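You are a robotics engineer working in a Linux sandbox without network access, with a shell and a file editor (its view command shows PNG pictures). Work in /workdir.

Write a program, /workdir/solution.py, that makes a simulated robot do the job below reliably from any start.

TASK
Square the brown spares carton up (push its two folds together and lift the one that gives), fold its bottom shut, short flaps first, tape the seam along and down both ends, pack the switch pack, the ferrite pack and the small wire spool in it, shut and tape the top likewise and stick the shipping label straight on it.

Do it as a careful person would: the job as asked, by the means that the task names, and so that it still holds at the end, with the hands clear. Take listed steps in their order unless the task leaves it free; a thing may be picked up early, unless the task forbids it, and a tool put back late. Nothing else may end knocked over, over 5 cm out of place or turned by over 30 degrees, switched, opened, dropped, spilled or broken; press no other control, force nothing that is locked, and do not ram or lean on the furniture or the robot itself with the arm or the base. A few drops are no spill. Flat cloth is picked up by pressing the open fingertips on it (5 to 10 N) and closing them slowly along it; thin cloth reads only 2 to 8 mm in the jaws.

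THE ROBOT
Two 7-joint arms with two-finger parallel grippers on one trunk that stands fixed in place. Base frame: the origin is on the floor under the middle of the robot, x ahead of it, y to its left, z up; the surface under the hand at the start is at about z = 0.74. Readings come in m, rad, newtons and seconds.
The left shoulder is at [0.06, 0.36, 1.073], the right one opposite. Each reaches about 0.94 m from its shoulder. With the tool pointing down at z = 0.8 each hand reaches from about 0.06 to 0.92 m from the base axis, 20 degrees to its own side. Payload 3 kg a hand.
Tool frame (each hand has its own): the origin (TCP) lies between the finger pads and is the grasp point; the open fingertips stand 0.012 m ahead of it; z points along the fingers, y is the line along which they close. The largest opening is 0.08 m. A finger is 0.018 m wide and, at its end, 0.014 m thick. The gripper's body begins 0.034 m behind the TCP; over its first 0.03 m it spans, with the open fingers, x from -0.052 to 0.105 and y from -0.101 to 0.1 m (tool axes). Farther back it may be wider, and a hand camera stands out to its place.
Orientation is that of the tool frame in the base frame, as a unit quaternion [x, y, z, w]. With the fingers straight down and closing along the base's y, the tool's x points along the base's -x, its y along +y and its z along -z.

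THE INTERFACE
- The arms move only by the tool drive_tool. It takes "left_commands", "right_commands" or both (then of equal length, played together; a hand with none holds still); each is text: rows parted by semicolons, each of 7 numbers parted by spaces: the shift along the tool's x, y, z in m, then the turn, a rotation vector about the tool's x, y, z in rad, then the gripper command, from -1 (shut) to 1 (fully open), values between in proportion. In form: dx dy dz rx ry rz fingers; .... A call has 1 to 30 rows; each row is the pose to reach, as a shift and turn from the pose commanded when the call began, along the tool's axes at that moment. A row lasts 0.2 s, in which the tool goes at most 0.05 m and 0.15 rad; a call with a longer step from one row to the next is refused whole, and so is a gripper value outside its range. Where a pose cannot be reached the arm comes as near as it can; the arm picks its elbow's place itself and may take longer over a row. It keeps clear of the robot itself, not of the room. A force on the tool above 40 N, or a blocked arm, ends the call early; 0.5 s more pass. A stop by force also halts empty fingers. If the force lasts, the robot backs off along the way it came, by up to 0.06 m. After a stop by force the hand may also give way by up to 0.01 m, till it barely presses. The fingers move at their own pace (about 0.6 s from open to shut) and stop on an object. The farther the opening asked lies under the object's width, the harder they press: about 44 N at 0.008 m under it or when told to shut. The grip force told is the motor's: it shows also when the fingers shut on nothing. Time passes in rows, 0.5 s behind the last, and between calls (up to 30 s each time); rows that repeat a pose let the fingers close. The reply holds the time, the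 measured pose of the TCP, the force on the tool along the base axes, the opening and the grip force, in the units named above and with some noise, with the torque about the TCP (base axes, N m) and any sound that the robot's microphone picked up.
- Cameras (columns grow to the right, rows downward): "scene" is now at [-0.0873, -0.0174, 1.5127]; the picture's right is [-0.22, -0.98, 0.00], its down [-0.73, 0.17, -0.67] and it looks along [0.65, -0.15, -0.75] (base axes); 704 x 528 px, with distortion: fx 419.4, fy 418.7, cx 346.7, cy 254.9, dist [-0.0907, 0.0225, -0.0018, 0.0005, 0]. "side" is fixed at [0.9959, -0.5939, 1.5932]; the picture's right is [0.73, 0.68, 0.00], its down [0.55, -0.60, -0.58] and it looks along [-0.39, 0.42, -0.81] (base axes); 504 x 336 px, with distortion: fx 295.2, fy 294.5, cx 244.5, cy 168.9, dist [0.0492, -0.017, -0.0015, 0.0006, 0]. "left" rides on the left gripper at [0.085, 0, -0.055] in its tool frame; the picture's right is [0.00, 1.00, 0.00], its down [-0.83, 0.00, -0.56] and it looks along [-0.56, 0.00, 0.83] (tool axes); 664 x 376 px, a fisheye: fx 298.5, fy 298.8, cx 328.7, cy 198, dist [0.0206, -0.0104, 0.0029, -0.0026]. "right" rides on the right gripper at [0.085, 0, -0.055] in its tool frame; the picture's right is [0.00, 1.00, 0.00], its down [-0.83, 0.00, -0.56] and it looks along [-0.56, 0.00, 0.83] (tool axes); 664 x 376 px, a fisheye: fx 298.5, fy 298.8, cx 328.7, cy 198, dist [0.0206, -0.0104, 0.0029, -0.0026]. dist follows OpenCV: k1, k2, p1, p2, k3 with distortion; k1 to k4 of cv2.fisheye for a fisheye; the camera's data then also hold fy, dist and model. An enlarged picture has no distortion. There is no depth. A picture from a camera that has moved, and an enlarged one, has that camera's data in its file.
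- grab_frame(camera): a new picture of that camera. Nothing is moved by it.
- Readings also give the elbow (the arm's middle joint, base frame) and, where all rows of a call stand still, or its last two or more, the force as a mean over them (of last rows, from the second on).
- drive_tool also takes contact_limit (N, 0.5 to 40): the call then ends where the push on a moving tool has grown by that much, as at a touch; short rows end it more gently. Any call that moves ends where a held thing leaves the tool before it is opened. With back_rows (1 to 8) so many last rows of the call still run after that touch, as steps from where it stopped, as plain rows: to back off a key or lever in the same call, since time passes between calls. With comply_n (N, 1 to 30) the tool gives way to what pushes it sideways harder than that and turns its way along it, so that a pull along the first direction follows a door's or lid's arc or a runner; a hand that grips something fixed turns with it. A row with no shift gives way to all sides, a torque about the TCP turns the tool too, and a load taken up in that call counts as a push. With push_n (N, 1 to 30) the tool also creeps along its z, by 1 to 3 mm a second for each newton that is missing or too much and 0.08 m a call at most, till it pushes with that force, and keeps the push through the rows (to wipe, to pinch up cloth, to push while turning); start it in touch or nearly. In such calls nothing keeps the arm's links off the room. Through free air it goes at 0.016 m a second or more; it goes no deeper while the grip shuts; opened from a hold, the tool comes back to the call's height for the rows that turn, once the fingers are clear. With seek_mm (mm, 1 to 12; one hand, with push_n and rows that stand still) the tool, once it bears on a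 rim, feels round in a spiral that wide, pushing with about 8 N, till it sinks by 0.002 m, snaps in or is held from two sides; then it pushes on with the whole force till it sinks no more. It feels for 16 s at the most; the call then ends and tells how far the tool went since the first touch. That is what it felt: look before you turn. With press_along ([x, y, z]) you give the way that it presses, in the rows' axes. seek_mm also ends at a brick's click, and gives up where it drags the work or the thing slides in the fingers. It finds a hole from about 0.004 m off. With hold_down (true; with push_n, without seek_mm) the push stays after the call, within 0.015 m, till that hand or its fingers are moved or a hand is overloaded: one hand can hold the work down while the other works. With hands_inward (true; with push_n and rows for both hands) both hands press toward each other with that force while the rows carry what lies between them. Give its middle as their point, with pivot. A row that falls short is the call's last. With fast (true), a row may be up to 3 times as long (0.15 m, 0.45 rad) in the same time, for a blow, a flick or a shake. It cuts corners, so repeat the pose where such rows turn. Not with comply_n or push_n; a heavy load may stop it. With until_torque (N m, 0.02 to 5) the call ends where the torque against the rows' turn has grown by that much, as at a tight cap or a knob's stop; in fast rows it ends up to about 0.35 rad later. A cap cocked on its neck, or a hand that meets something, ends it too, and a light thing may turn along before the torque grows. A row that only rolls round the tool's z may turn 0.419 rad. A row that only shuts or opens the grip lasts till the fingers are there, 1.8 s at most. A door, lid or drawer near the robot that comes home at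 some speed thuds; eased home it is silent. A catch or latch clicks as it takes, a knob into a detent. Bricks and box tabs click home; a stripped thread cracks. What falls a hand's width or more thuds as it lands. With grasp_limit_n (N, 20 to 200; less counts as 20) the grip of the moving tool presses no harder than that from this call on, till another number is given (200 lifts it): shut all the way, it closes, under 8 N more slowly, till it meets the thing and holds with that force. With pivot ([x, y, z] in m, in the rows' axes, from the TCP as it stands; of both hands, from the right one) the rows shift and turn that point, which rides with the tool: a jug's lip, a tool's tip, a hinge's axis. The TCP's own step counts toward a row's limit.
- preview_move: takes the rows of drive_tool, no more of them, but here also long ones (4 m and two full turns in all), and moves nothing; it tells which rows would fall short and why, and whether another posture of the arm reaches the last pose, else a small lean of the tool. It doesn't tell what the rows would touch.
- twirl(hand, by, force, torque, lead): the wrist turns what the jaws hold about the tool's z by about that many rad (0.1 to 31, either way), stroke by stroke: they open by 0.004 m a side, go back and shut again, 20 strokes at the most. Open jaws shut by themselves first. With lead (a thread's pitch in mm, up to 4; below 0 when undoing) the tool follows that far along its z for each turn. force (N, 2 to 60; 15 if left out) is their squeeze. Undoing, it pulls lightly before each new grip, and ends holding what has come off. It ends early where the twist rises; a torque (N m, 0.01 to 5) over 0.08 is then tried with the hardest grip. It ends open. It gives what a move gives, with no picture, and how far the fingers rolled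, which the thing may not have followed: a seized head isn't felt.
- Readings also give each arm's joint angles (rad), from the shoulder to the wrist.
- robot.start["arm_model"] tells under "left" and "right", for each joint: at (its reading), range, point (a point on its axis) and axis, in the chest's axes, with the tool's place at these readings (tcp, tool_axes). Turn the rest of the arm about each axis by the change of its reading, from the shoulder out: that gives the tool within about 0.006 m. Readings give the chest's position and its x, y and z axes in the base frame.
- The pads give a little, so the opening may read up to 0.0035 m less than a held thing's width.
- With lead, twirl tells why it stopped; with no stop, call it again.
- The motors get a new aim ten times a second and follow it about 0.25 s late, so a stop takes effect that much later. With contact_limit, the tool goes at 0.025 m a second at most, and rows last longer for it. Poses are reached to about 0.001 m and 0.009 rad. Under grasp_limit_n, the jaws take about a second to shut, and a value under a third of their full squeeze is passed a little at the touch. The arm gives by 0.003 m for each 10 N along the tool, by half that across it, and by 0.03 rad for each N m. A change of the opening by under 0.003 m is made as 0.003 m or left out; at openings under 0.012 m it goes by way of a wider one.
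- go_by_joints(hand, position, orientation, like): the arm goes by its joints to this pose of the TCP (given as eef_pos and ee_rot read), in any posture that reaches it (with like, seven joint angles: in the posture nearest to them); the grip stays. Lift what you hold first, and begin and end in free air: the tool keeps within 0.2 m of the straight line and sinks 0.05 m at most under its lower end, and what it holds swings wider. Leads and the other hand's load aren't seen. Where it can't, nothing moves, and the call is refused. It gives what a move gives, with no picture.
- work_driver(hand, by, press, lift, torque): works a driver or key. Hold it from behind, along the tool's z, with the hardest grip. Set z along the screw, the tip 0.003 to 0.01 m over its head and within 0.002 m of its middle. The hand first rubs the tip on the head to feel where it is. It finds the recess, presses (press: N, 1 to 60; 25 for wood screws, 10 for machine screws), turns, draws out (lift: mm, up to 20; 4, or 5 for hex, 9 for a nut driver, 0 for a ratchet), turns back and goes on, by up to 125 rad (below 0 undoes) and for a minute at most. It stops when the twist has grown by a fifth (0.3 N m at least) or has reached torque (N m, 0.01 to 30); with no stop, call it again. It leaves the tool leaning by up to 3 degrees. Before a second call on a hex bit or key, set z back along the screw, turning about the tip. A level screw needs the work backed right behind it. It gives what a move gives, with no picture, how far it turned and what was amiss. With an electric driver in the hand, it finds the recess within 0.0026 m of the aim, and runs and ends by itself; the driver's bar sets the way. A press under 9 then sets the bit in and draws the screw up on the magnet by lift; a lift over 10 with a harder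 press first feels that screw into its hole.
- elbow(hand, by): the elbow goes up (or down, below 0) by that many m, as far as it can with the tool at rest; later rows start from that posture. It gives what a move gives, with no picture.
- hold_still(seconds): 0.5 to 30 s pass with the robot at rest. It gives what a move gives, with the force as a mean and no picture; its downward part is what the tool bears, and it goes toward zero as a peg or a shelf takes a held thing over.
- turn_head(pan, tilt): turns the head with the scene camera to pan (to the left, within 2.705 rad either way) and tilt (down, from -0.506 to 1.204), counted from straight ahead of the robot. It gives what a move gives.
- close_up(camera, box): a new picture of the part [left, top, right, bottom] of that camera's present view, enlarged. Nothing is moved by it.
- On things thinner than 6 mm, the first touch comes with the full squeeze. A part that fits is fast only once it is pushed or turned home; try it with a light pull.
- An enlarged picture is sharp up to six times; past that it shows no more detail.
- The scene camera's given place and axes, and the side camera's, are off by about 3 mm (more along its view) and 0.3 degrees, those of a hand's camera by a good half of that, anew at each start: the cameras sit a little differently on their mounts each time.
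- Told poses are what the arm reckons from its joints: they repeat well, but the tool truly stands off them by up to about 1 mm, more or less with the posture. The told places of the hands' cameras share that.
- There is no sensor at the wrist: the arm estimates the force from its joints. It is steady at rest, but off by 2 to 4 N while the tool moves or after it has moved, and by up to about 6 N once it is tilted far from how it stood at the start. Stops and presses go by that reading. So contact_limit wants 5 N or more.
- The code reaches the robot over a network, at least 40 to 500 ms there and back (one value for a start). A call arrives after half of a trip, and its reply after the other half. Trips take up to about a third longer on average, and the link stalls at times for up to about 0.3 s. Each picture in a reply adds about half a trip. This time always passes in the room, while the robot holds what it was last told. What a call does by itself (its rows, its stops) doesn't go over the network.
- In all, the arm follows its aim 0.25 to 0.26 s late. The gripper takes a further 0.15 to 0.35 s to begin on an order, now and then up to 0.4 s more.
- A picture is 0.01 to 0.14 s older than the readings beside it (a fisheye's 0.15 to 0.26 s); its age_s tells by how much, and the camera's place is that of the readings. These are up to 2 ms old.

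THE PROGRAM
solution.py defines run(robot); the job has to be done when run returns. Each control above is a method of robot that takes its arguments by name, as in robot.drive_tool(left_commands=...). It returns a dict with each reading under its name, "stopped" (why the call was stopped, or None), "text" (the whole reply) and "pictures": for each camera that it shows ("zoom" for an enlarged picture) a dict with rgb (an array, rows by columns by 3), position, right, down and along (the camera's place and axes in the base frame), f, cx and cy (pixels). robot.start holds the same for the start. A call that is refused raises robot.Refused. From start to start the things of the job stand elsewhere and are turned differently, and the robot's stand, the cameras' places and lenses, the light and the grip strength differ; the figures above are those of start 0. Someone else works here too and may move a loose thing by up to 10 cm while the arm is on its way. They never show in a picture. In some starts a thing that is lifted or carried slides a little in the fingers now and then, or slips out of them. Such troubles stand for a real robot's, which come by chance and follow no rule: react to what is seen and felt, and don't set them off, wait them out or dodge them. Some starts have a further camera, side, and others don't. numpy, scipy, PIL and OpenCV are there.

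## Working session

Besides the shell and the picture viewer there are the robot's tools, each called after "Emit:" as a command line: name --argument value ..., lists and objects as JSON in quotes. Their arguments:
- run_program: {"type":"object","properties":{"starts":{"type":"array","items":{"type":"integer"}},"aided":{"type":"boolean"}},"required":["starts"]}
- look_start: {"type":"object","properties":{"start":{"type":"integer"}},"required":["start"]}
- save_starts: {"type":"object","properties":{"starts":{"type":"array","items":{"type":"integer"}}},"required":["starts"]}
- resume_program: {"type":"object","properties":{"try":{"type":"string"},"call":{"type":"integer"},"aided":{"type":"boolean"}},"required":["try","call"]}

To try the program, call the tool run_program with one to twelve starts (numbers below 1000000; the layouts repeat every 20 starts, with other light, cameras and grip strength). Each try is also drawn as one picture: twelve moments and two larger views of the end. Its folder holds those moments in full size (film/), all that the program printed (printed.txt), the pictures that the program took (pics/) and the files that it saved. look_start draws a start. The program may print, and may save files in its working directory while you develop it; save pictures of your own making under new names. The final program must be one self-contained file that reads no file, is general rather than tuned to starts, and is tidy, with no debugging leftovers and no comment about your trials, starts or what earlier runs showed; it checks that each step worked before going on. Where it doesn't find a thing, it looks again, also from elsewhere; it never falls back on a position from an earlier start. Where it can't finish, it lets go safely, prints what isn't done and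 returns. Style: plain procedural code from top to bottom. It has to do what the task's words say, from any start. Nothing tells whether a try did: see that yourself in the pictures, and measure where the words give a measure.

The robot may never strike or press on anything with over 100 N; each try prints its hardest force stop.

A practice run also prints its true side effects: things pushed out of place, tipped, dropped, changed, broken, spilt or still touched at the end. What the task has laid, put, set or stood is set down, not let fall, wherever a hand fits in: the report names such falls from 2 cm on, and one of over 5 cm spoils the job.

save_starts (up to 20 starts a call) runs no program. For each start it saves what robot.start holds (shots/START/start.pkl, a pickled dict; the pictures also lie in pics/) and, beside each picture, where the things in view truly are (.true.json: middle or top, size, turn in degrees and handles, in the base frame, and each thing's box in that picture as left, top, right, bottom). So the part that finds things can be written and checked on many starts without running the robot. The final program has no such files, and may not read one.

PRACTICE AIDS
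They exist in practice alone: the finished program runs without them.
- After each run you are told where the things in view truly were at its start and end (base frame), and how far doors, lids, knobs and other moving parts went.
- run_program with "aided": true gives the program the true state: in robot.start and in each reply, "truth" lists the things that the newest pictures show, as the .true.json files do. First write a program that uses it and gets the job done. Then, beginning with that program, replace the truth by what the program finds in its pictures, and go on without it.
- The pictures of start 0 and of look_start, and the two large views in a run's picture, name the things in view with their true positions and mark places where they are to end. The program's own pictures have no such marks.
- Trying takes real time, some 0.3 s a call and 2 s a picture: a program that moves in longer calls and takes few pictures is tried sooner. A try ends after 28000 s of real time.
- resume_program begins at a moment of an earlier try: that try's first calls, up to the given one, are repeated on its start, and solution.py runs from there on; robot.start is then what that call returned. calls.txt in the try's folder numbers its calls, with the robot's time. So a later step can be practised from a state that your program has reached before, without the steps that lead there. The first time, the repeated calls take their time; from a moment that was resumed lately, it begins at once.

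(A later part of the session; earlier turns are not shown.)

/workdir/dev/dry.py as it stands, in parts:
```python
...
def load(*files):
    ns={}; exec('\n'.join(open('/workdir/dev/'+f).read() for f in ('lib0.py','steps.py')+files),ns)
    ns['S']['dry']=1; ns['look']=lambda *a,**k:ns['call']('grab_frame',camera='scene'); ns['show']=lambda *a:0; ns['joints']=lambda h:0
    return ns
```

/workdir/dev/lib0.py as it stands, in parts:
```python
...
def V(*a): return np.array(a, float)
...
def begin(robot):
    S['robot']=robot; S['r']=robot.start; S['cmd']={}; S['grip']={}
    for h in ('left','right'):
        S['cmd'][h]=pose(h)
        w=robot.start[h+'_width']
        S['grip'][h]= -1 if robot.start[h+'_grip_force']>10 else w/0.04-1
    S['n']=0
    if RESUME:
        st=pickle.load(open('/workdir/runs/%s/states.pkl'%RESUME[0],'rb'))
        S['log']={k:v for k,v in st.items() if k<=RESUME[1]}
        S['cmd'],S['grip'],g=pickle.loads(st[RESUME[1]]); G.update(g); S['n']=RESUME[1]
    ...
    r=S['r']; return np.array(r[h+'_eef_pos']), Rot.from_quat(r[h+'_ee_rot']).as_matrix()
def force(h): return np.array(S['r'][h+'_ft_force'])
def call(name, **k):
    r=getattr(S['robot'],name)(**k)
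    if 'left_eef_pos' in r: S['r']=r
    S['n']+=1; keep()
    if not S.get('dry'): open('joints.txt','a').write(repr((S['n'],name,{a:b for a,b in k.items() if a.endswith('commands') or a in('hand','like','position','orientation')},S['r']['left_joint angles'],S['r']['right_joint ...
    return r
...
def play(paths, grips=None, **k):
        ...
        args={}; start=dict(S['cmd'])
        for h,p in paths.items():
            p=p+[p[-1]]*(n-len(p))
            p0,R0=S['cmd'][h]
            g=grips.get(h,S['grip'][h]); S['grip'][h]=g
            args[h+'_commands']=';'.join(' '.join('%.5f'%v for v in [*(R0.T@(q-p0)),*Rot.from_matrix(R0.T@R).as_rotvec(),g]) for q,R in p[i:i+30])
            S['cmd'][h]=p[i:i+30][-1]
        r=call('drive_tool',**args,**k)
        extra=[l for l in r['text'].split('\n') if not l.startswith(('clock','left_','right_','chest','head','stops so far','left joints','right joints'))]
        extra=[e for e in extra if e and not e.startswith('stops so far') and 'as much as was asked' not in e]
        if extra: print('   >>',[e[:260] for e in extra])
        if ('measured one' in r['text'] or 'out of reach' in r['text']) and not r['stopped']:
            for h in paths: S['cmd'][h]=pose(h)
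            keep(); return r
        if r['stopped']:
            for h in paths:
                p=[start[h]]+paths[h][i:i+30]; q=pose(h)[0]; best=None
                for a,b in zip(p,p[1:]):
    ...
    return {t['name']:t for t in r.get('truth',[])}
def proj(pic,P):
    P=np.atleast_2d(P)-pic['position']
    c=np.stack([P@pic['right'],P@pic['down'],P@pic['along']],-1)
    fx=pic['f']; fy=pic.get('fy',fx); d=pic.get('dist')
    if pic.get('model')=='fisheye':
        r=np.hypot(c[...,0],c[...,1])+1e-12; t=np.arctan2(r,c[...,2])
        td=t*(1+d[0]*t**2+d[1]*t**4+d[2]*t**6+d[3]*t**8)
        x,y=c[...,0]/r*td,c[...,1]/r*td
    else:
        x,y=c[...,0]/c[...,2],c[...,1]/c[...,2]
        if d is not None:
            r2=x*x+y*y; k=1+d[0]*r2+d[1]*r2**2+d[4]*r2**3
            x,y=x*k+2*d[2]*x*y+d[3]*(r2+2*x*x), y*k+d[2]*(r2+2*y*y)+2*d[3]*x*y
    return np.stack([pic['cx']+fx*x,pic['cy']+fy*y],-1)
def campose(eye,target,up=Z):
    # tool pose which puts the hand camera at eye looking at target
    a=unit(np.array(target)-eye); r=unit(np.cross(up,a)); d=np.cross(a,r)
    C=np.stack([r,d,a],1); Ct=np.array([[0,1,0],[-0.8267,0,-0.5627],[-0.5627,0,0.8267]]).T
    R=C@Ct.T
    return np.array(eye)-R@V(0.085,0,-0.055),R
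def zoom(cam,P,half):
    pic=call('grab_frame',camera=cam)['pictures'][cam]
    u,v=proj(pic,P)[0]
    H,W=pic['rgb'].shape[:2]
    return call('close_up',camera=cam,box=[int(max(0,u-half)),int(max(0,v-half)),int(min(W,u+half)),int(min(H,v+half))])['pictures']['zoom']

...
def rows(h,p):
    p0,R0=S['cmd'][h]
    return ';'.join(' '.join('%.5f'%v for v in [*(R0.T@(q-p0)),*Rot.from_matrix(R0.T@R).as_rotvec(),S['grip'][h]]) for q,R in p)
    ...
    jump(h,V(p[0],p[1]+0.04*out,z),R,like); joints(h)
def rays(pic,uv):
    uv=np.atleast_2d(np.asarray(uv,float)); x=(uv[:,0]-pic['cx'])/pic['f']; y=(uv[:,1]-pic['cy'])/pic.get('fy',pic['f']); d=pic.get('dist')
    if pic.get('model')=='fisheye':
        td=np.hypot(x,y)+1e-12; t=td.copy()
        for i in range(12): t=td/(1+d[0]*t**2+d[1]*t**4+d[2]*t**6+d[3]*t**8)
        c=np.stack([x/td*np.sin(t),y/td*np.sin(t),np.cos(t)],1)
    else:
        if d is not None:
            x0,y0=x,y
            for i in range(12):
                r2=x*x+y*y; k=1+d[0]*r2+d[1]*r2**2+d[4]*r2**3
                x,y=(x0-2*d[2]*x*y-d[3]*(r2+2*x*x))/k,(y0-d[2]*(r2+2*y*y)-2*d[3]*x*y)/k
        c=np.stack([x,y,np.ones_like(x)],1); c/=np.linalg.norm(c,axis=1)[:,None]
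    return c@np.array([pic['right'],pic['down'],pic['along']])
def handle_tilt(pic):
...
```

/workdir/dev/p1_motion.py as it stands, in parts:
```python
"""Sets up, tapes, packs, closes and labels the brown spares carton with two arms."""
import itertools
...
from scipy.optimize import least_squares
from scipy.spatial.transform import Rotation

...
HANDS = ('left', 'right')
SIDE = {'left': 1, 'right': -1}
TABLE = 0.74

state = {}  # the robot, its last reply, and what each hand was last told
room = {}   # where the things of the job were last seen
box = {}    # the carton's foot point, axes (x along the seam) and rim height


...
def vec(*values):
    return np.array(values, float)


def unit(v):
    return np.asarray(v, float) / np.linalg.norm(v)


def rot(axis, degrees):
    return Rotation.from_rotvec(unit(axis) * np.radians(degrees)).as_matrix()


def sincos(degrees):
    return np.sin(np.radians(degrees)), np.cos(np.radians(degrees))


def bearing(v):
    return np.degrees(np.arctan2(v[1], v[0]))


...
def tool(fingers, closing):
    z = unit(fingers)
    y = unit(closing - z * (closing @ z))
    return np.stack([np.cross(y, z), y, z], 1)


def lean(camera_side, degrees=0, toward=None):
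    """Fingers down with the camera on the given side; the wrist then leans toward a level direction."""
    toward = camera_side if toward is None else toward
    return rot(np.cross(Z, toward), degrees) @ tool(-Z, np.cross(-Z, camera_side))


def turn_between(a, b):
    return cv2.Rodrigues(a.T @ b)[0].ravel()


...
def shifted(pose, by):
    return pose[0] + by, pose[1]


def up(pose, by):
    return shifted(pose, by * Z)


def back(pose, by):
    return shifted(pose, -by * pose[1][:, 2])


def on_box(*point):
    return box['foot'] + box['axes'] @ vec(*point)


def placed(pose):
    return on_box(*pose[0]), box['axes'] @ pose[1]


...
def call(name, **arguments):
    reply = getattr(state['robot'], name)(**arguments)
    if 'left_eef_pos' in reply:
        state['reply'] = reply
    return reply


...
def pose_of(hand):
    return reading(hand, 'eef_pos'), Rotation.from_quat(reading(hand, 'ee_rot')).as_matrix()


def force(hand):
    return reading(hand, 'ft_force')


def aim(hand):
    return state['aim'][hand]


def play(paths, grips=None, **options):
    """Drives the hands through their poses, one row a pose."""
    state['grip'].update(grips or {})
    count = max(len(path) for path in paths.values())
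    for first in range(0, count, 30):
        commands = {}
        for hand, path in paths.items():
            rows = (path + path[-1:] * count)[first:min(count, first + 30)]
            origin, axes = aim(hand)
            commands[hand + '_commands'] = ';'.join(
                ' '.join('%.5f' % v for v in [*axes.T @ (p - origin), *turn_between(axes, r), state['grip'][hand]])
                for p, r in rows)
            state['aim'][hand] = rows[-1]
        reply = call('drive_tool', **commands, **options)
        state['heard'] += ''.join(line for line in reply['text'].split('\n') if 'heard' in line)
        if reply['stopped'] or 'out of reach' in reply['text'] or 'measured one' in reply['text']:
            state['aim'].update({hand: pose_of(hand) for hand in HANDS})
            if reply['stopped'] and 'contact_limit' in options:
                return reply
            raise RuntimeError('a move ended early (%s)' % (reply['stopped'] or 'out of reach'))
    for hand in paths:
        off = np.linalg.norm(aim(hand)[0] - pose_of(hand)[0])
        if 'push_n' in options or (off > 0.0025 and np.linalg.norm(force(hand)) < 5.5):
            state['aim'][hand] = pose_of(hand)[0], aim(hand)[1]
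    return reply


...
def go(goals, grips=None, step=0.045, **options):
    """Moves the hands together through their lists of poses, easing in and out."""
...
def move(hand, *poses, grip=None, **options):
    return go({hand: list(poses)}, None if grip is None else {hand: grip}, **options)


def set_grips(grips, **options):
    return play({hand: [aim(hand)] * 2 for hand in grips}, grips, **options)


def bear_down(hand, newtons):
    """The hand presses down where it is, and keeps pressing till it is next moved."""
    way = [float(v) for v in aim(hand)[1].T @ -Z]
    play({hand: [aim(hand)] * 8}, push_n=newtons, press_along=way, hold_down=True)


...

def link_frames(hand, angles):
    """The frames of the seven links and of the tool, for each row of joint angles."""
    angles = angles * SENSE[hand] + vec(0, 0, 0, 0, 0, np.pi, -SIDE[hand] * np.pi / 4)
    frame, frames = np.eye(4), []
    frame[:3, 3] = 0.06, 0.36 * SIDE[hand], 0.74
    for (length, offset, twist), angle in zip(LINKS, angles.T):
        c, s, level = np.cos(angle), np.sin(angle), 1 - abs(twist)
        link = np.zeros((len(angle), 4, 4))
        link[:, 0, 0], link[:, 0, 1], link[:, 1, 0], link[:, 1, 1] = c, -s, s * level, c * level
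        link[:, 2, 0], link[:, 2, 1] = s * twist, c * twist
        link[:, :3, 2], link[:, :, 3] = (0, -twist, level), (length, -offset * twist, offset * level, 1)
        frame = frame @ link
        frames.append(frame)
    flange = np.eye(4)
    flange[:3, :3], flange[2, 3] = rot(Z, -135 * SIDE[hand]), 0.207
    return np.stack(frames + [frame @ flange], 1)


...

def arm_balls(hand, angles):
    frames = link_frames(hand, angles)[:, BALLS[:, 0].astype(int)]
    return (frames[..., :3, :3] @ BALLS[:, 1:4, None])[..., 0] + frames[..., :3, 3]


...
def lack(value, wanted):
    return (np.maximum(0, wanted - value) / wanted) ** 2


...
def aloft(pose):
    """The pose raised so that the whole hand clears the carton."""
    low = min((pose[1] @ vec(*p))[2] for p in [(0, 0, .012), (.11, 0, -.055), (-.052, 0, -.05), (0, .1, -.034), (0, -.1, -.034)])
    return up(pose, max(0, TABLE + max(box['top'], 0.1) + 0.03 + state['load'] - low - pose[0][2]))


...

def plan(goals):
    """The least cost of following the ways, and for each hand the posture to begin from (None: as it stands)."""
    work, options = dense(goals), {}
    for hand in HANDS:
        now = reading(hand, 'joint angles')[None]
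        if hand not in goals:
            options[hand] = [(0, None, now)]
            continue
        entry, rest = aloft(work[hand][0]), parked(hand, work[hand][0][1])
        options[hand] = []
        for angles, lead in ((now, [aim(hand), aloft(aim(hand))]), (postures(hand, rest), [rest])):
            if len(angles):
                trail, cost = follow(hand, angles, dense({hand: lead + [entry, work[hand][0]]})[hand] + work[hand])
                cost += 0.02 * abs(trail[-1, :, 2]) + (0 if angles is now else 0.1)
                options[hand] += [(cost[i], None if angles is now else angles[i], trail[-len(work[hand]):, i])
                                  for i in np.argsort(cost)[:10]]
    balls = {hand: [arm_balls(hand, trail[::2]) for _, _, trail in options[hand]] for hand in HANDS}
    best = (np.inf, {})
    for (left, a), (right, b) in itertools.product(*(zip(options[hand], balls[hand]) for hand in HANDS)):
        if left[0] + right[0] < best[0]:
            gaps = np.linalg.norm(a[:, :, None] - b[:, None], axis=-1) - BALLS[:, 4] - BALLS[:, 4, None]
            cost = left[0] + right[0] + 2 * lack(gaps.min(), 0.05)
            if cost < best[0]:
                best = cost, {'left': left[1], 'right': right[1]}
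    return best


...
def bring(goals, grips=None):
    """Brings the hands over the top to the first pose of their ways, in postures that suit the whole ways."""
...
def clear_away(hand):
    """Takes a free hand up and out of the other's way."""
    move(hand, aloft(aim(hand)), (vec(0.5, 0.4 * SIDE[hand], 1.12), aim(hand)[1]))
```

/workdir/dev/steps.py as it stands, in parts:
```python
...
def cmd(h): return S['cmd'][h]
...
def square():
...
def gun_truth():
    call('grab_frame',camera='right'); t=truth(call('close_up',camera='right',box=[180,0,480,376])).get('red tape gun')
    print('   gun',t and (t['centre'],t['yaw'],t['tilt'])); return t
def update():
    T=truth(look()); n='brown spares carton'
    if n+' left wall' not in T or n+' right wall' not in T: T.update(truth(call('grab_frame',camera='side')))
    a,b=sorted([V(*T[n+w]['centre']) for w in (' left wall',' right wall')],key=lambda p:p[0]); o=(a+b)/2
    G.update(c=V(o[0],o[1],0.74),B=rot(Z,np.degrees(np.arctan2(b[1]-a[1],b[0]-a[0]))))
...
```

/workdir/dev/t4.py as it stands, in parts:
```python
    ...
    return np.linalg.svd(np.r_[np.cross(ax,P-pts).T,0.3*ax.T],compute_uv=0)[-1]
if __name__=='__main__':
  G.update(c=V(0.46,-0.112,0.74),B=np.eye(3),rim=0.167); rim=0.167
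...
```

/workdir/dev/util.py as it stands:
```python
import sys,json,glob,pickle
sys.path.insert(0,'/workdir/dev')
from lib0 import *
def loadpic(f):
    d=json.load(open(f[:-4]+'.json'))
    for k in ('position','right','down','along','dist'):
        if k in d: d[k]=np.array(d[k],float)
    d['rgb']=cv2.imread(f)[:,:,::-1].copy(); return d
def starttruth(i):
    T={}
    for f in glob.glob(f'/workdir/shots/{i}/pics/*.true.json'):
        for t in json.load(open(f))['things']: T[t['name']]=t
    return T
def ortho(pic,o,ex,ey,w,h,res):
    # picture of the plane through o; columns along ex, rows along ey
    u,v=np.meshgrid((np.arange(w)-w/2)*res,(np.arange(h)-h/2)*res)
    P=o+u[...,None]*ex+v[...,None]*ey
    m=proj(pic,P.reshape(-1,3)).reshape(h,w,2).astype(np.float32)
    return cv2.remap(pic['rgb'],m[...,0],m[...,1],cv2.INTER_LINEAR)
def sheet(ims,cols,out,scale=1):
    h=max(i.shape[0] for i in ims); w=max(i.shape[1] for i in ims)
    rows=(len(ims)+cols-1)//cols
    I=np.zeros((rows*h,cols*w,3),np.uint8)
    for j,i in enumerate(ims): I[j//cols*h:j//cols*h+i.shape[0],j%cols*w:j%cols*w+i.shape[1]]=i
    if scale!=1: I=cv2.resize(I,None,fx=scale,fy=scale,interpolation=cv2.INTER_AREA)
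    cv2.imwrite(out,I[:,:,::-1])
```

```bash
cd /workdir/dev; cat > p3_job.py <<'E'


# ---------------------------------------------------------------- setting the carton up

def fingertip_at(point, normal, axes, half_span=0.0):
    """The pose in which the nearest edge of the fingertips touches a surface at the point."""
    into = axes.T @ -normal
    return point - axes @ vec(0.008 * np.tanh(4 * into[0]), half_span * np.tanh(4 * into[1]), 0.012), axes


def on_flap(out, angle, radius, along=0.0):
    """A point on the outer face of an upper flap (0 degrees: upright, 90: shut) and the face's normal."""
    s, c = sincos(angle)
    if abs(out[0]) > 0.5:
        hinge = (box['rim'] - 0.004) * Z + out * HALF_LENGTH + along * Y
    else:
        hinge = box['rim'] * Z + out * HALF_WIDTH + along * X
    normal = c * out + s * Z
    return hinge + radius * (c * Z - s * out) + SKIN * normal, normal


def together(pose_for, *values):
    return {hand: [pose_for(hand, *np.atleast_1d(v)) for v in values] for hand in HANDS}


def joined(*goals):
    return {hand: sum((way[hand] for way in goals), []) for hand in goals[0]}


def push_folds():
    """Pushes the flat carton's two folds together and lifts the right one, which gives."""
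    def edge(hand, y, z, degrees):
        axes = lean(SIDE[hand] * Y, degrees)
        return placed((vec(0, y, z) - axes @ vec(-0.0088, 0, 0.012), axes))

    def beside(hand, height):
        return edge(hand, 0.121, 0.003 + height, 6) if hand == 'left' else edge(hand, -0.271, 0.008 + height, 4)

    def at(hand, angle):
        s, c = sincos(angle)
        if hand == 'left':
            return edge(hand, 0.105 + np.interp(angle, [10, 40], [0, 0.003]) + max(0, 0.034 - 0.068 * c / max(s, 0.1)), 0.003, 6)
        return edge(hand, -0.105 - 0.15 * c - np.interp(angle, [10, 40], [0, 0.002]), 0.003 + 0.15 * s, 4)

    bring(joined(together(beside, 0.07, 0), together(at, 2, 45, 93)), {'left': -1, 'right': -1})
    go(together(beside, 0), step=0.015)
    go(together(at, 2), step=0.004)
    play(together(at, *np.arange(3, 31, 1.5), *range(33, 94, 3), *range(88, 54, -5)))
    box['top'] = 0.15
    move('right', shifted(aim('right'), box['axes'] @ vec(0, -0.05, 0)), step=0.02)
    go({'left': [up(aim('left'), 0.2)], 'right': [up(aim('right'), 0.15)]})


def flap_pinch(hand, outward, shear):
    """The pose that holds the hand's own long flap, spread by outward, of the carton standing at that shear."""
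    side = SIDE[hand]
    (s, c), (ss, cs) = sincos(outward), sincos(shear)
    point = vec(side * (HALF_WIDTH * cs - 0.085), side * (HALF_WIDTH * ss + 0.058 * s), HIGH_RIM + 0.058 * c)
    return placed((point, rot(X, -side * outward) @ lean(-side * X, 30 if side > 0 else 15)))


def stand_and_square():
    """Stands the opened carton on its top flaps and bends it past square, so that it springs back square."""
    shear, axes = box['shear'], box['axes']
    s, c = sincos(shear)
    pinch = on_box(-0.0455 - 0.057, 0.085 - 0.15 * c, 0.005 + 0.15 * s)
    pitched = [axes @ rot(Y, pitch - 90) @ lean(Y, 30) for pitch in (50, 35, 90)]
    taking = [(pinch + axes @ vec(-0.05, 0.03, 0.10), pitched[0]), (pinch + axes @ vec(-0.05, 0, 0.005), pitched[1]),
              (pinch, pitched[1]), (pinch + vec(0.02, 0, 0.08), pitched[1]), (pinch + vec(0.07, 0.03, 0.20), pitched[2])]
    box.update(room['station'], rim=HIGH_RIM)
    standing = flap_pinch('left', 0, shear)
    clear_away('right')
    bring({'left': taking + [up(standing, 0.065), standing, flap_pinch('left', 40, 137), flap_pinch('left', 80, 90)]}, {'left': 0.5})
    move('left', taking[1])
    move('left', taking[2], step=0.02)
    move('left', taking[3], grip=-1, step=0.012)
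    move('left', taking[4], up(standing, 0.065), step=0.03)
    move('left', up(standing, 0.012), step=0.02)
    move('left', up(standing, -0.015), contact_limit=5)
    box['top'] = 0.245
    shear = see_standing(hold=True)
    bring({'right': [up(flap_pinch('right', 0, shear), 0.06), flap_pinch('right', 0, shear),
                     flap_pinch('right', 40, 137), flap_pinch('right', 80, 90)]}, {'right': 0.6})
    move('right', flap_pinch('right', 0, shear), step=0.02)
    set_grips({'right': -1})
    go(together(flap_pinch, *[(a, shear + 0.4 * a) for a in (10, 20, 30, 40)], *[(40, t) for t in range(75, 138, 10)], (40, 137)), step=0.012)
    go(together(flap_pinch, *[(40, t) for t in range(130, 89, -10)], *[(a, 90) for a in (50, 60, 70, 80, 70, 60, 50, 44)]), step=0.012)
    set_grips({'left': -0.3, 'right': -0.3})
    go({hand: [back(aim(hand), 0.05), up(back(aim(hand), 0.05), 0.06)] for hand in HANDS})
    box['top'] = HIGH_RIM + FLAP


# ---------------------------------------------------------------- folding the flaps

def crease_short_flaps():
    """Pushes both short flaps shut at once, so that the carton stays put; they spring half way back."""
    def at(hand, angle, lift=0.0):
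        side = SIDE[hand]
        point, normal = on_flap(-side * X, angle, np.interp(angle, [0, 80], [0.062, 0.052]))
        return up(placed(fingertip_at(point, normal, lean(side * unit(vec(-1, 1, 0)), 35 if side > 0 else 8), 0.012)), lift)

    bring(together(at, (-15, 0.06), -15, 45, 90, (35, 0.06)), {'left': -1, 'right': -1})
    go(together(at, -15), step=0.02)
    play(together(at, *range(-10, 91, 5), 90))
    go(together(at, 75, 55, 35), step=0.015)
    go(together(at, (35, 0.06)))


def holder(u, v, height, yaw=0):
    """The left hand's pose with its open fingertips on the shut flaps."""
    return placed(fingertip_at(vec(u, v, box['rim'] + SKIN + height), Z, rot(Z, yaw) @ lean(Y, 45)))


def fold_long_flaps():
    """Folds the long flaps over the short ones; the left hand ends holding both of them down."""
    def at(hand, angle, out=0.0, lift=0.0):
        side = SIDE[hand]
        radius = np.interp(angle, [-50, 45, 90], [0.066, 0.056, 0.03 if side > 0 else 0.04])
        pose = fingertip_at(*on_flap(side * Y, angle, radius, -0.04 * side), lean(side * Y, 45 if side > 0 else 35))
        return placed(shifted(pose, vec(0, side * out, lift)))

    def on_short_flaps(height):
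        axes = lean(-Y, 21, -X)
        return placed((vec(0.068, -0.042, box['rim'] - 0.002 + height) - axes @ vec(0, -0.03, 0.012), axes))

    wide = int(min(box['flaps'][2:])) - 12
    around = [placed((vec(0.04, -0.17, box['rim'] + 0.12), lean(-Y, 35))), at('right', wide, 0.03, 0.02), at('right', wide, 0.015)]
    seam = holder(-0.045, 0, 0, 20)
    bring({'left': [at('left', wide, 0.05, 0.09), at('left', wide), at('left', 20)] + [at('left', 85)] * 5 + [seam, holder(-0.04, 0.06, 0)],
           'right': [on_short_flaps(0.08)] + [on_short_flaps(0)] * 3 + [on_short_flaps(0.09)] + around[:2] + [at('right', 85)] * 2 + around[:1]},
          {'left': 1, 'right': 0.5})
    move('right', on_short_flaps(0.02), step=0.015)
    move('right', on_short_flaps(-0.002), step=0.01)
    note('short flaps held')
    move('left', at('left', wide, 0.03, 0.01), at('left', wide, 0.015), step=0.025)
    play({'left': [at('left', angle) for angle in np.linspace(wide, 85, 30)]})
    bear_down('left', 6)
    note('left flap')
    move('right', on_short_flaps(0.09))
    move('right', *around, grip=0, step=0.03)
    play({'right': [at('right', angle) for angle in np.linspace(wide, 85, 30)]})
    bear_down('right', 6)
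    note('right flap')
    see_standing()
    move('left', holder(-0.04, 0.045, 0.004), holder(-0.04, 0.02, 0.008, 10), holder(-0.045, 0, 0.008, 20), holder(-0.045, 0, 0.002, 20), step=0.008)
    bear_down('left', 9)
    move('right', up(aim('right'), 0.01), shifted(aim('right'), box['axes'] @ vec(0, -0.05, 0.10)))
    box['top'] = box['rim'] + 0.01
    note('taken over')


# ---------------------------------------------------------------- taping

ROLLER = vec(0.1425, -0.051, -0.001)  # in the axes of the gun lying flat: x from handle to roller, z up
GUN_GRASP = vec(-0.046, -0.017, -0.0124), tool(-Z, Y)
END = HALF_LENGTH + SKIN + 0.012      # the roller's axis when it touches an end wall


def gun_at(u, height, tilt, v=0.0):
    """The hand's pose with the roller at that height over the rim; the handle leans toward the robot by tilt."""
    s, c = sincos(tilt)
    axes = np.stack([s * X - c * Z, c * X + s * Z, -Y], 1)
    point, hand_axes = state['gun grasp']
    return placed((vec(u, v, box['rim'] + height) + axes @ (point - ROLLER), axes @ hand_axes))


def gun_lying(place):
    centre, yaw = place
    return centre + rot(Z, yaw) @ state['gun grasp'][0], rot(Z, yaw) @ state['gun grasp'][1]


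def feel_in(pose_at, normal, newtons):
    """Steps the roller against a surface till it presses that hard; gives how far it then stands off."""
    move('right', pose_at(0.009), step=0.01)
    free = force('right')
    for gap in np.arange(0.003, -0.0125, -0.002):
        move('right', pose_at(gap), step=0.005)
        note('feel %.3f %.1f' % (gap, (force('right') - free) @ normal), False)
        if (force('right') - free) @ normal > newtons:
            return gap
    raise RuntimeError('the roller did not meet the carton')


def take_gun():
    state['gun grasp'] = GUN_GRASP
    grasp = gun_lying(room['gun'])
    upright = [gun_at(0.12, 0.07, 0, -0.1), gun_at(END + 0.015, 0.04, -15)]
    bring({'right': [up(grasp, 0.12), grasp, up(grasp, 0.2)] + upright + [
        gun_at(END, -0.05, -15), gun_at(0.1, 0.014, -10), gun_at(0, 0.014, 0), gun_at(-0.095, 0.014, 30), gun_at(-END - 0.01, 0, 55),
        gun_at(-END - 0.01, -0.05, 55), gun_at(-END - 0.03, -0.05, 35), gun_at(-END - 0.03, 0.04, 30), gun_at(-0.05, 0.07, 0, -0.12),
        up(grasp, 0.2), grasp]}, {'right': 0.3})
    move('right', up(grasp, 0.01), step=0.02)
    move('right', grasp, step=0.004)
    set_grips({'right': -1}, grasp_limit_n=200)
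    move('right', up(grasp, 0.03), step=0.01)
    move('right', up(grasp, 0.2), *upright, step=0.03)
    note('gun upright')
    see_gun_in_hand()


def lay_tape():
    """Sticks the tape on the far end wall, rolls it along the seam, presses it on the near wall and cuts it."""
    top, low = SKIN + 0.012, -0.05
    move('right', gun_at(END + 0.015, 0.02, -15))
    gap = feel_in(lambda g: gun_at(END + g, low, -15), box['axes'][:, 0], 5)
    move('right', gun_at(END + gap, -0.01, -15), gun_at(END + gap, top + 0.01, -15), gun_at(0.1, top + 0.014, -10), step=0.008)
    note('far wall', zoom=True)
    top += feel_in(lambda g: gun_at(0.1, top + g, -10), Z, 8)
    move('left', up(aim('left'), 0.015), step=0.008)
    move('left', holder(-0.04, 0.06, 0.015), holder(-0.04, 0.06, 0.002), step=0.015)
    bear_down('left', 9)
    move('right', gun_at(0, top, 0), gun_at(-0.095, top, 30), step=0.008)
    note('along', zoom=True)
    move('right', gun_at(-0.108, top, 35), gun_at(-END - 0.004, 0.017, 45), gun_at(-END - 0.01, 0, 55), gun_at(-END - 0.01, low, 55), step=0.008)
    gap = feel_in(lambda g: gun_at(-END - g, low, 55), -box['axes'][:, 0], 4)
    state['heard'] = ''
    for tilt in (46, 42, 38, 34, 30):
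        move('right', gun_at(-END - gap - 0.002, low, tilt), step=0.005)
        note('cut %d' % tilt, False)
        if 'snap' in state['heard']:
            break
    move('right', gun_at(-END - 0.03, low, tilt), step=0.008)
    move('right', gun_at(-END - 0.03, 0.04, 30), step=0.02)
    note('taped', zoom=True)


def put_gun_back():
    home = gun_lying(room['gun home'])
    move('right', gun_at(-0.05, 0.07, 0, -0.12), up(home, 0.2), up(home, 0.02), step=0.04)
    move('right', home, step=0.005)
    set_grips({'right': 0.1})
    move('right', up(home, 0.15))
    move('left', up(aim('left'), 0.02), shifted(aim('left'), box['axes'] @ vec(0, 0.05, 0.1)))


# ---------------------------------------------------------------- turning it over and packing

def turn_over():
    """Rolls the carton upright between the fingertips of both hands, with a new hold half way."""
    def at(hand, angle, height, lift, gap):
        out = SIDE[hand] * Y
        axes = lean(out, 78.001 + 24 * angle / 180)
        edge = np.sign(-axes[:, 0] @ out) * 0.0088
        point = vec(-0.04, 0, height - TALL / 2) + out * (HALF_WIDTH + SKIN + gap) - axes @ vec(edge, 0, 0.012)
        point += edge * unit(axes[:, 0] - out * (axes[:, 0] @ out))
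        s, c = sincos(angle)
        middle = (abs(s) * (HALF_LENGTH + SKIN) + abs(c) * TALL / 2 + lift) * Z
        return placed((rot(Y, angle) @ point + middle, rot(Y, angle) @ axes))

    high, low, squeeze = 0.15, 0.088, -0.003
    first = together(at, *[(angle, high, 0.015, squeeze) for angle in range(0, 91, 10)])
    second = together(at, *[(angle, low, 0.015, squeeze) for angle in range(90, 181, 10)])
    leaving = together(at, (180, low, 0, 0.01), (180, low, 0.03, 0.04), (180, low, 0.15, 0.06))
    bring(joined(together(at, (0, high, 0.1, 0.05), (0, high, 0, 0.04)), first, second, leaving), {'left': 1, 'right': 1})
    go(together(at, (0, high, 0, 0.04), (0, high, 0, 0.012)), step=0.03)
    go(together(at, (0, high, 0, squeeze)), step=0.005)
    note('squeezed')
    go(first, step=0.025)
    go(together(at, (90, high, -0.001, squeeze)), step=0.006)
    go(together(at, (90, high, 0, 0.008), (90, low, 0, 0.008)), step=0.012)
    go(together(at, (90, low, 0, squeeze)), step=0.005)
    go(second, step=0.025)
    go(together(at, (180, low, -0.001, squeeze)), step=0.006)
    go(leaving, step=0.02)
    box.update(rim=LOW_RIM, top=TALL)


def spread_long_flaps():
    def at(hand, angle, lift=0.0):
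        out = SIDE[hand] * Y
        point, normal = on_flap(out, -angle, 0.056)
        return up(placed(fingertip_at(point - 2 * SKIN * normal, -normal, lean(out, np.interp(angle, [0, 90], [22, 10])))), lift)

    bring(together(at, (-15, 0.08), -15, 45, 105, (55, 0.12)), {'left': -1, 'right': -1})
    go(together(at, -15), step=0.02)
    play(together(at, *range(-10, 106, 5), 105))
    go(together(at, 80, 55, (55, 0.12)), step=0.02)


# Each thing's size, how deep it is gripped, its place along the carton and the hand's height there.
GOODS = {'switch pack': (vec(0.1, 0.052, 0.034), 0.010, 0.051, 0.068),
         'ferrite pack': (vec(0.09, 0.05, 0.032), 0.010, -0.056, 0.068),
         'small wire spool': (vec(0.054, 0.054, 0.032), 0.014, 0.051, 0.073)}


def pack(name):
    size, depth, along, height = GOODS[name]
    centre, yaw = see_good(name)
    inside = placed((vec(along, 0, height), lean(-np.sign(along) * X)))
    above = up(inside, 0.25 - height)

    def way(bearing_of_camera):
        grasp = vec(*centre[:2], TABLE + size[2] - depth + 0.012), lean(rot(Z, bearing_of_camera) @ X)
        return [up(grasp, 0.11), grasp, up(grasp, 0.22), above, inside]

    hand, poses = min(((hand, way(yaw + turn)) for hand in HANDS for turn in (0, 180)),
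                      key=lambda option: plan({option[0]: option[1]}, alone=True)[0] + 0.3 * (option[0] == 'right'))
    clear_away('right' if hand == 'left' else 'left')
    bring({hand: poses}, {hand: 0.9})
    move(hand, poses[1], step=0.025)
    set_grips({hand: -1}, grasp_limit_n=20)
    note('gripped')
    move(hand, up(poses[1], 0.02), step=0.01)
    move(hand, poses[2], above)
    move(hand, up(inside, 0.015), step=0.03)
    move(hand, inside, step=0.005)
    note('inside')
    set_grips({hand: 0.7})
    move(hand, above)
E
python3 - <<'E'
s=open('/workdir/dev/p1_motion.py').read()
s=s.replace('''TABLE = 0.74
''','''TABLE = 0.74

# The carton, from hinge to hinge; its rim stands high while it rests on its top flaps.
HALF_LENGTH, HALF_WIDTH, FLAP, SKIN = 0.1117, 0.0767, 0.075, 0.00175
HIGH_RIM, LOW_RIM, TALL = 0.167, 0.091, 0.169
''')
s=s.replace("def plan(goals):","def plan(goals, alone=False):")
s=s.replace("cost = left[0] + right[0] + 2 * lack(gaps.min(), 0.05)","cost = left[0] + right[0] + (0 if alone else 2 * lack(gaps.min(), 0.05))")
s=s.replace('''    move(hand, aloft(aim(hand)), (vec(0.5, 0.4 * SIDE[hand], 1.12), aim(hand)[1]))''','''    aside = vec(0.5, 0.42 * SIDE[hand], 1.12), aim(hand)[1]
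    if np.linalg.norm(aim(hand)[0] - aside[0]) > 0.02:
        move(hand, aloft(aim(hand)), aside)''')
open('/workdir/dev/p1_motion.py','w').write(s)
E
cat > aided.py <<'E'


# ---- truth-based stand-ins for the vision (dev only)
def truth(cams=('scene',)):
    T={}
    for cam in cams:
        try: T.update({t['name']:t for t in call('grab_frame',camera=cam).get('truth',[])})
        except state['robot'].Refused: pass
    return T
C='brown spares carton'
def see_flat():
    T=truth(); c=T[C]; box.update(foot=vec(*c['centre'][:2],TABLE),axes=rot(Z,c['yaw']+90),shear=T.get(C+' left wall',{}).get('now',39))
def see_standing(hold=False):
    T=truth()
    for cam in ('left','right','side'):
        if any(C+w not in T for w in (' left wall',' right wall')): T.update(truth((cam,)))
    a,b=sorted([vec(*T[C+w]['centre']) for w in (' left wall',' right wall')],key=lambda p:p[0]); o=(a+b)/2
    box['shear']=T[C+' left wall']['now']
    if not hold: box.update(foot=vec(o[0],o[1],TABLE),axes=rot(Z,bearing(b-a)))
    e='bottom' if box['rim']>0.1 else 'top'
    box['flaps']=[T.get('%s %s %s flap'%(C,w,e),{}).get('now',-50) for w in ('left','right','back','front')]
    return box['shear']
def see_good(name):
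    T=truth()
    if name not in T: T=truth(('left',))
    t=T[name]; return vec(*t['centre']),(t['yaw'] if 'pack' in name else 0)
def see_gun_in_hand():
    m=handle_tilt(call('grab_frame',camera='right')['pictures']['right']); print('  tilt',m)
    if m is not None:
        p,R=GUN_GRASP; state['gun grasp']=vec(p[0],p[1],0.0116+m[1]*np.cos(np.radians(m[0]))),R@rot(Y,-m[0])
E
python3 - <<'E'
s=open('/workdir/dev/lib0.py').read()
a=s.index('def rays(pic'); p=s[s.index('def proj(pic'):s.index('def campose')]
open('/workdir/dev/aided.py','a').write((s[a:]+p).replace('V(','vec('))
E
cat > dbg.py <<'E'


# ---- dev only: logging and resuming
import pickle, time
np.set_printoptions(precision=4, suppress=True, linewidth=170)
RESUME=None; D={'n':0,'log':{}}
_call=call
def keep():
    D['log'][D['n']]=pickle.dumps(({k:v for k,v in state.items() if k not in('robot','reply')},room,box))
    if not D.get('dry'): pickle.dump(D['log'],open('states.pkl','wb'))
def call(name,**k):
    keep()
    r=_call(name,**k); D['n']+=1; keep()
    extra=[l[:250] for l in r['text'].split('\n') if l and not l.startswith(('clock','left_','right_','chest','head pan','stops so far')) and 'as much as was asked' not in l]
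    if extra and name not in('grab_frame','close_up'): print('   >>#%d'%D['n'],extra)
    if not D.get('dry'): open('joints.txt','a').write(repr((D['n'],name,state['reply']['clock'],state['reply']['left_joint angles'],state['reply']['right_joint angles']))+'\n')
    return r
_plan=plan
def plan(goals,alone=False):
    r=_plan(goals,alone)
    if not alone:
        import inspect; who=inspect.stack()[2].function; D.setdefault('costs',[]).append((who,r[0],sum(v is not None for v in r[1].values())))
        print('  plan %s %.2f'%(who,r[0]),{h[0]:None if q is None else q.round(2) for h,q in r[1].items() if h in goals})
    return r
def note(tag,look=True,zoom=False):
    r=state['reply']; s=''
    if look and not D.get('dry'):
        g=call('grab_frame',camera='scene'); T={t['name']:t for t in g.get('truth',[])}; c=T.get('brown spares carton')
        s=str(c and (c['centre'],c['yaw'],c['tilt']))+' '+' '.join('%s=%.0f'%(''.join(w[0] for w in n[20:].replace(' flap','').split()),t['now']) for n,t in sorted(T.items()) if 'now' in t and 'carton' in n)
        if zoom: shot('side' if 'side' in D['cams'] else 'scene',on_box(0.05,0,box['rim']),60)
    f=lambda h:'%s %s w%.4f'%(np.array(r[h+'_eef_pos']),np.array(r[h+'_ft_force']),r[h+'_width'])
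    print('#%d %s t=%.0f L'%(D['n'],tag,r['clock']),f('left'),'R',f('right'),s)
def shot(cam,P,half):
    pic=call('grab_frame',camera=cam)['pictures'][cam]; u,v=proj(pic,P)[0]; H,W=pic['rgb'].shape[:2]
    return call('close_up',camera=cam,box=[int(max(0,u-half)),int(max(0,v-half)),int(min(W,u+half)),int(min(H,v+half))])
def begin(robot):
    state.update(robot=robot,reply=robot.start,heard='',load=0,limits=np.array(LIMITS))
    state['aim']={h:pose_of(h) for h in HANDS}; state['grip']={h:1 for h in HANDS}; D['cams']=['side']
    if RESUME:
        st=pickle.load(open('/workdir/runs/%s/states.pkl'%RESUME[0],'rb')); D['n']=RESUME[1]; D['log']={k:v for k,v in st.items() if k<=RESUME[1]}
        a,b,c=pickle.loads(st[RESUME[1]])
        if 'aim' in a: state.update(a); room.update(b); box.update(c)
        else: state['aim'],state['grip']=a,b; box.update(foot=c['c'],axes=c['B'],rim=c['rim'])
    else: D['cams']=list(robot.start['pictures'])
LIMITS=[[-2.86234, 2.86234], [-1.72788, 1.72788], [-2.86234, 2.86234], [0.10472, 3.03687], [-2.86234, 2.86234], [-0.57596, 3.12414], [-3.64774, 2.07694]]
E
cat > dry2.py <<'E'
# kinematic dry run of the whole job over the saved layouts
import sys,pickle,numpy as np,json,glob,time
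from util import starttruth
def load(files=('p1_motion.py','p3_job.py','aided.py','dbg.py')):
    ns={}; exec('\n'.join(open('/workdir/dev/'+f).read() for f in files),ns); ns['D']['dry']=1; return ns
class Fake:
    def __init__(s,ns,i):
        s.ns=ns; s.start=pickle.load(open(f'/workdir/shots/{i}/start.pkl','rb')); s.t=0; s.log=[]
        s.q={h:np.array(s.start[h+'_joint angles'])[None] for h in ns['HANDS']}; s.cmd={h:s.pose(h) for h in s.q}
    def pose(s,h): T=s.ns['link_frames'](h,s.q[h])[0,7]; return T[:3,3],T[:3,:3]
    def reply(s):
        r={'text':'','stopped':None,'clock':s.t}
        for h in s.q:
            p,R=s.cmd[h]; r.update({h+'_eef_pos':list(p),h+'_ee_rot':list(s.ns['Rotation'].from_matrix(R).as_quat()),h+'_ft_force':[0,0,0],h+'_width':0.003,h+'_joint angles':list(s.q[h][0])})
        return r
    def drive_tool(s,**k):
        ns=s.ns; rows={h:np.array([[float(v) for v in r.split()] for r in k[h+'_commands'].split(';')]) for h in s.q if h+'_commands' in k}; c0=dict(s.cmd); lim=ns['state']['limits']
        import inspect; who=[f.function for f in inspect.stack() if f.function not in('drive_tool','call','play','go','move','<lambda>','set_grips','bear_down')][0]
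        for r in rows.values():
            d=np.diff(np.r_[np.zeros((1,7)),r],axis=0); assert np.linalg.norm(d[:,:3],axis=1).max()<0.05,who
        for i in range(len(r)):
            for h,r in rows.items():
                p,R=c0[h]; prev=s.cmd[h][1]; s.cmd[h]=(p+R@r[i,:3],R@ns['Rotation'].from_rotvec(r[i,3:6]).as_matrix())
                assert np.linalg.norm(ns['turn_between'](prev,s.cmd[h][1]))<0.15,who
                s.q[h],e=ns['reach'](h,s.q[h],s.cmd[h],4); m=np.minimum(s.q[h]-lim[:,0],lim[:,1]-s.q[h])[0]
                a,b=[ns['arm_balls'](x,s.q[x])[0] for x in s.q]; B=ns['BALLS'][:,4]; gap=(np.linalg.norm(a[:,None]-b,axis=-1)-B-B[:,None]).min()
                s.log.append((who,h,m.min(),m.argmin()+1,e[0],gap))
        s.t+=0.2*len(r)+0.9; return s.reply()
    def go_by_joints(s,hand,position,orientation,like):
        s.q[hand]=np.array(like)[None]; s.cmd[hand]=(np.array(position),s.ns['Rotation'].from_quat(orientation).as_matrix()); s.t+=4; return s.reply()
def station(ns,o):
    cx=np.clip(0.57,o[0]-0.06,o[0]+0.035); yaw=np.clip((0.57-cx)/0.085*20,0,20); cy=max(o[1]-0.06,-0.27)
    return dict(foot=ns['vec'](cx,cy,0.74),axes=ns['rot']((0,0,1),yaw))
def one(i,verbose=False,station=station):
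    ns=load(); f=Fake(ns,i); T=starttruth(i); vec=ns['vec']; box,room=ns['box'],ns['room']
    if not verbose: ns['print']=lambda *a:0
    ns['note']=lambda *a,**k:0; ns['begin'](f); c=T['brown spares carton']; o=vec(*c['centre'][:2],0.74)
    g=T.get('red tape gun',{'centre':[o[0]+0.03,o[1]-0.39,0.769],'yaw':0})
    box.update(foot=o,axes=ns['rot']((0,0,1),c['yaw']+90),top=0.02,shear=39); room.update(back=o[0]+0.275,station=station(ns,o),gun=(vec(*g['centre']),g['yaw'])); room['gun home']=room['gun']
    def st(hold=False): box['flaps']=[45,45]+[-36 if box['rim']>0.1 else -54]*2; return 39
    def feel(at,n,F): ns['move']('right',at(-0.003),step=0.005); f.t+=5; return -0.003
    ns.update(see_standing=st,see_good=lambda n:(vec(*T[n]['centre']),T[n]['yaw'] if 'pack' in n else 0),see_gun_in_hand=lambda:0,feel_in=feel)
    shut=['crease_short_flaps','fold_long_flaps','take_gun','lay_tape','put_gun_back']
    for step in ['push_folds','stand_and_square']+shut+['turn_over','spread_long_flaps']+list(ns['GOODS'])+shut:
        ns[step]() if step in ns else ns['pack'](step)
        if step in('stand_and_square','spread_long_flaps'): st()
    bad={}
    for who,h,m,j,e,gap in f.log:
        if m<0.1: bad[who+':'+h[0]+str(j)]=min(bad.get(who+':'+h[0]+str(j),9),round(m,2))
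        if e>0.002: bad[who+':miss'+h[0]]=max(bad.get(who+':miss'+h[0],0),round(e,3))
        if gap<0.03: bad[who+':gap']=min(bad.get(who+':gap',9),round(gap,3))
    print(i,o[:2],'t=%.0f'%f.t,' '.join('%s=%.1f%s'%(w[:5],c,'*'*n) for w,c,n in ns['D']['costs'] if c>0.45),'jumps',sum(c[2] for c in ns['D']['costs']),'\n    ',{k:float(v) for k,v in bad.items()},flush=True)
if __name__=='__main__':
    for i in sys.argv[1:]: one(int(i),len(sys.argv)==2)
E
export OMP_NUM_THREADS=1; time python3 dry2.py 16
```

```text
  plan push_folds 0.03 {'l': None, 'r': None}
  plan stand_and_square 8.35 {'l': array([ 2.15,  1.12, -2.51,  2.7 ,  1.41,  1.48, -2.63])}
  plan stand_and_square 0.61 {'r': array([ 1.43, -0.73, -0.95,  2.11, -0.46,  1.76, -2.71])}
  plan crease_short_flaps 0.23 {'l': array([-0.65, -0.98,  0.54,  2.66,  1.01,  1.1 , -1.14]), 'r': array([ 0.33, -0.46, -0.18,  2.26,  0.01,  1.44, -2.42])}
  plan fold_long_flaps 0.23 {'l': None, 'r': array([-1.92,  1.13,  2.38,  2.53, -0.88,  1.3 , -0.96])}
  plan take_gun 1.42 {'r': array([-0.25, -0.56,  0.33,  2.33,  0.18,  1.35, -0.01])}
  plan turn_over 0.11 {'l': array([ 0.24, -0.58, -0.53,  2.63,  1.15,  1.31, -2.06]), 'r': None}
  plan spread_long_flaps 0.10 {'l': array([ 0.29, -0.61, -0.24,  2.44,  0.24,  1.19, -1.34]), 'r': None}
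  plan pack 0.03 {'l': None}
  plan pack 0.01 {'l': None}
  plan pack 0.02 {'l': None}
  plan crease_short_flaps 0.14 {'l': array([-0.65, -0.98,  0.54,  2.66,  1.01,  1.1 , -1.14]), 'r': None}
  plan fold_long_flaps 0.30 {'l': None, 'r': array([-1.92,  1.13,  2.38,  2.53, -0.88,  1.3 , -0.96])}
  plan take_gun 1.04 {'r': array([-0.25, -0.56,  0.33,  2.33,  0.18,  1.35, -0.01])}
16 [ 0.479 -0.062] t=543 stand=8.3* stand=0.6* take_=1.4* take_=1.0* jumps 11 
     {'bring:l1': 0.02, 'stand_and_square:l1': 0.01, 'stand_and_square:l2': -0.19, 'stand_and_square:gap': 0.028, 'stand_and_square:l5': -0.47, 'bring:l2': 0.08, 'lay_tape:r4': -0.04, 'feel:r4': -0.01}
real	0m6.103s
user	0m5.742s
sys	0m0.141s
```

```bash
cd /workdir/dev; export OMP_NUM_THREADS=1; (python3 dry2.py 0 1 2 3 4 5 6 7 8 9 > /tmp/a.txt 2>&1 &  python3 dry2.py 10 11 12 13 14 15 16 17 18 19 > /tmp/b.txt 2>&1; wait); cat /tmp/a.txt /tmp/b.txt | cut -c1-330
```

```text
0 [ 0.625 -0.314] t=546 stand=4.7* stand=0.6* take_=0.7* pack=2.0 take_=0.6* jumps 10 
     {'stand_and_square:l2': 0.02, 'bring:gap': 0.014, 'stand_and_square:gap': 0.028, 'stand_and_square:l5': -0.19, 'lay_tape:r4': 0.06, 'feel:r4': 0.08, 'pack:gap': -0.001, 'clear_away:gap': 0.021}
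1 [ 0.511 -0.291] t=555 stand=6.5* stand=0.6* take_=0.5* pack=2.5 jumps 11 
     {'bring:l2': 0.06, 'stand_and_square:l2': -0.24, 'bring:gap': 0.029, 'stand_and_square:gap': 0.028, 'stand_and_square:l5': -0.38, 'pack:gap': -0.007, 'clear_away:gap': 0.014}
2 [ 0.657 -0.102] t=547 stand=1.2* stand=0.6* take_=0.9* take_=0.6* jumps 10 
     {'stand_and_square:l5': 0.04, 'stand_and_square:gap': 0.028, 'lay_tape:r4': 0.03, 'feel:r4': 0.07, 'bring:missl': 0.002}
3 [ 0.474 -0.203] t=546 stand=5.0* stand=0.6* jumps 10 
     {'stand_and_square:l2': -0.1, 'stand_and_square:gap': 0.028, 'stand_and_square:l5': -0.25}
4 [ 0.624 -0.135] t=547 stand=2.4* stand=0.5* take_=1.4* pack=0.7 take_=1.0* jumps 10 
     {'stand_and_square:l5': -0.07, 'stand_and_square:gap': 0.028, 'lay_tape:r4': -0.04, 'feel:r4': -0.0, 'bring:gap': 0.027, 'pack:gap': 0.022}
5 [ 0.666 -0.215] t=539 stand=2.9* stand=0.6* jumps 9 
     {'bring:gap': -0.006, 'stand_and_square:gap': 0.028, 'stand_and_square:l5': -0.1, 'bring:missr': 0.006}
6 [ 0.616 -0.208] t=538 stand=3.6* stand=0.6* take_=0.7* pack=1.9 take_=0.6* jumps 8 
     {'bring:gap': 0.014, 'stand_and_square:gap': 0.028, 'stand_and_square:l5': -0.18, 'lay_tape:r4': 0.07, 'feel:r4': 0.09, 'pack:gap': 0.001, 'clear_away:gap': 0.023}
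7 [ 0.522 -0.044] t=538 stand=3.4* stand=0.6* take_=1.4* take_=1.0* jumps 10 
     {'stand_and_square:gap': 0.028, 'stand_and_square:l5': -0.1, 'lay_tape:r4': -0.04, 'feel:r4': -0.0}
8 [ 0.452 -0.062] t=542 stand=5.7* stand=0.6* take_=1.1* take_=0.9* jumps 11 
     {'bring:l1': -0.05, 'stand_and_square:l1': -0.05, 'stand_and_square:l2': -0.11, 'stand_and_square:gap': 0.028, 'stand_and_square:l5': -0.31, 'lay_tape:r4': -0.0, 'feel:r4': 0.02}
9 [ 0.581 -0.181] t=543 stand=3.3* stand=0.6* take_=1.0* take_=0.7* jumps 9 
     {'bring:gap': 0.017, 'stand_and_square:gap': 0.028, 'stand_and_square:l5': -0.15, 'bring:missr': 0.017, 'lay_tape:r4': 0.02, 'feel:r4': 0.04, 'pack:gap': 0.028}
10 [ 0.666 -0.152] t=544 stand=1.9* stand=0.6* take_=0.5 pack=0.7* jumps 9 
     {'stand_and_square:l5': -0.01, 'bring:gap': 0.01, 'stand_and_square:gap': 0.028, 'lay_tape:r4': 0.09}
11 [ 0.528 -0.166] t=544 stand=4.4* stand=0.5* take_=1.1* take_=0.8* jumps 9 
     {'bring:gap': 0.024, 'stand_and_square:gap': 0.028, 'stand_and_square:l5': -0.22, 'lay_tape:r4': 0.01, 'feel:r4': 0.03}
12 [ 0.669 -0.155] t=545 stand=2.5* stand=0.6* take_=0.5 pack=33.3* jumps 9 
     {'bring:gap': 0.007, 'stand_and_square:gap': 0.028, 'stand_and_square:l5': -0.02, 'bring:missr': 0.005, 'pack:missr': 0.021, 'pack:r4': -1.13, 'bring:r4': -1.43}
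13 [ 0.628 -0.036] t=524 stand=1.5* stand=0.6* take_=0.9 take_=0.7 jumps 8 
     {'stand_and_square:l5': -0.04, 'stand_and_square:gap': 0.028, 'lay_tape:r4': 0.01, 'feel:r4': 0.04}
14 [ 0.608 -0.108] t=541 stand=2.7* stand=0.5* take_=1.5* take_=1.0* jumps 10 
     {'stand_and_square:gap': 0.028, 'stand_and_square:l5': -0.04, 'lay_tape:r4': -0.05, 'feel:r4': -0.01}
15 [ 0.619 -0.082] t=531 stand=1.6* stand=0.6* take_=1.5* take_=1.0* jumps 9 
     {'stand_and_square:l5': -0.05, 'stand_and_square:gap': 0.028, 'lay_tape:r4': -0.05, 'feel:r4': -0.01}
16 [ 0.479 -0.062] t=543 stand=8.3* stand=0.6* take_=1.4* take_=1.0* jumps 11 
     {'bring:l1': 0.02, 'stand_and_square:l1': 0.01, 'stand_and_square:l2': -0.19, 'stand_and_square:gap': 0.028, 'stand_and_square:l5': -0.47, 'bring:l2': 0.08, 'lay_tape:r4': -0.04, 'feel:r4': -0.01}
17 [ 0.622 -0.168] t=542 stand=2.9* stand=0.5* take_=1.1* take_=0.8* jumps 9 
     {'stand_and_square:l5': -0.12, 'bring:gap': 0.022, 'stand_and_square:gap': 0.028, 'lay_tape:r4': 0.0, 'feel:r4': 0.03, 'bring:missl': 0.016}
18 [ 0.586 -0.245] t=545 stand=3.4* stand=0.6* take_=0.7* pack=2.1 take_=0.6* jumps 10 
     {'stand_and_square:l5': -0.18, 'bring:gap': 0.014, 'stand_and_square:gap': 0.028, 'lay_tape:r4': 0.07, 'feel:r4': 0.09, 'pack:gap': -0.001, 'clear_away:gap': 0.021}
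19 [ 0.476 -0.219] t=547 stand=4.9* stand=0.6* pack=2.7 jumps 10 
     {'stand_and_square:l2': -0.09, 'stand_and_square:gap': 0.028, 'stand_and_square:l5': -0.26, 'bring:gap': 0.028, 'pack:gap': -0.008, 'clear_away:gap': 0.007}
```

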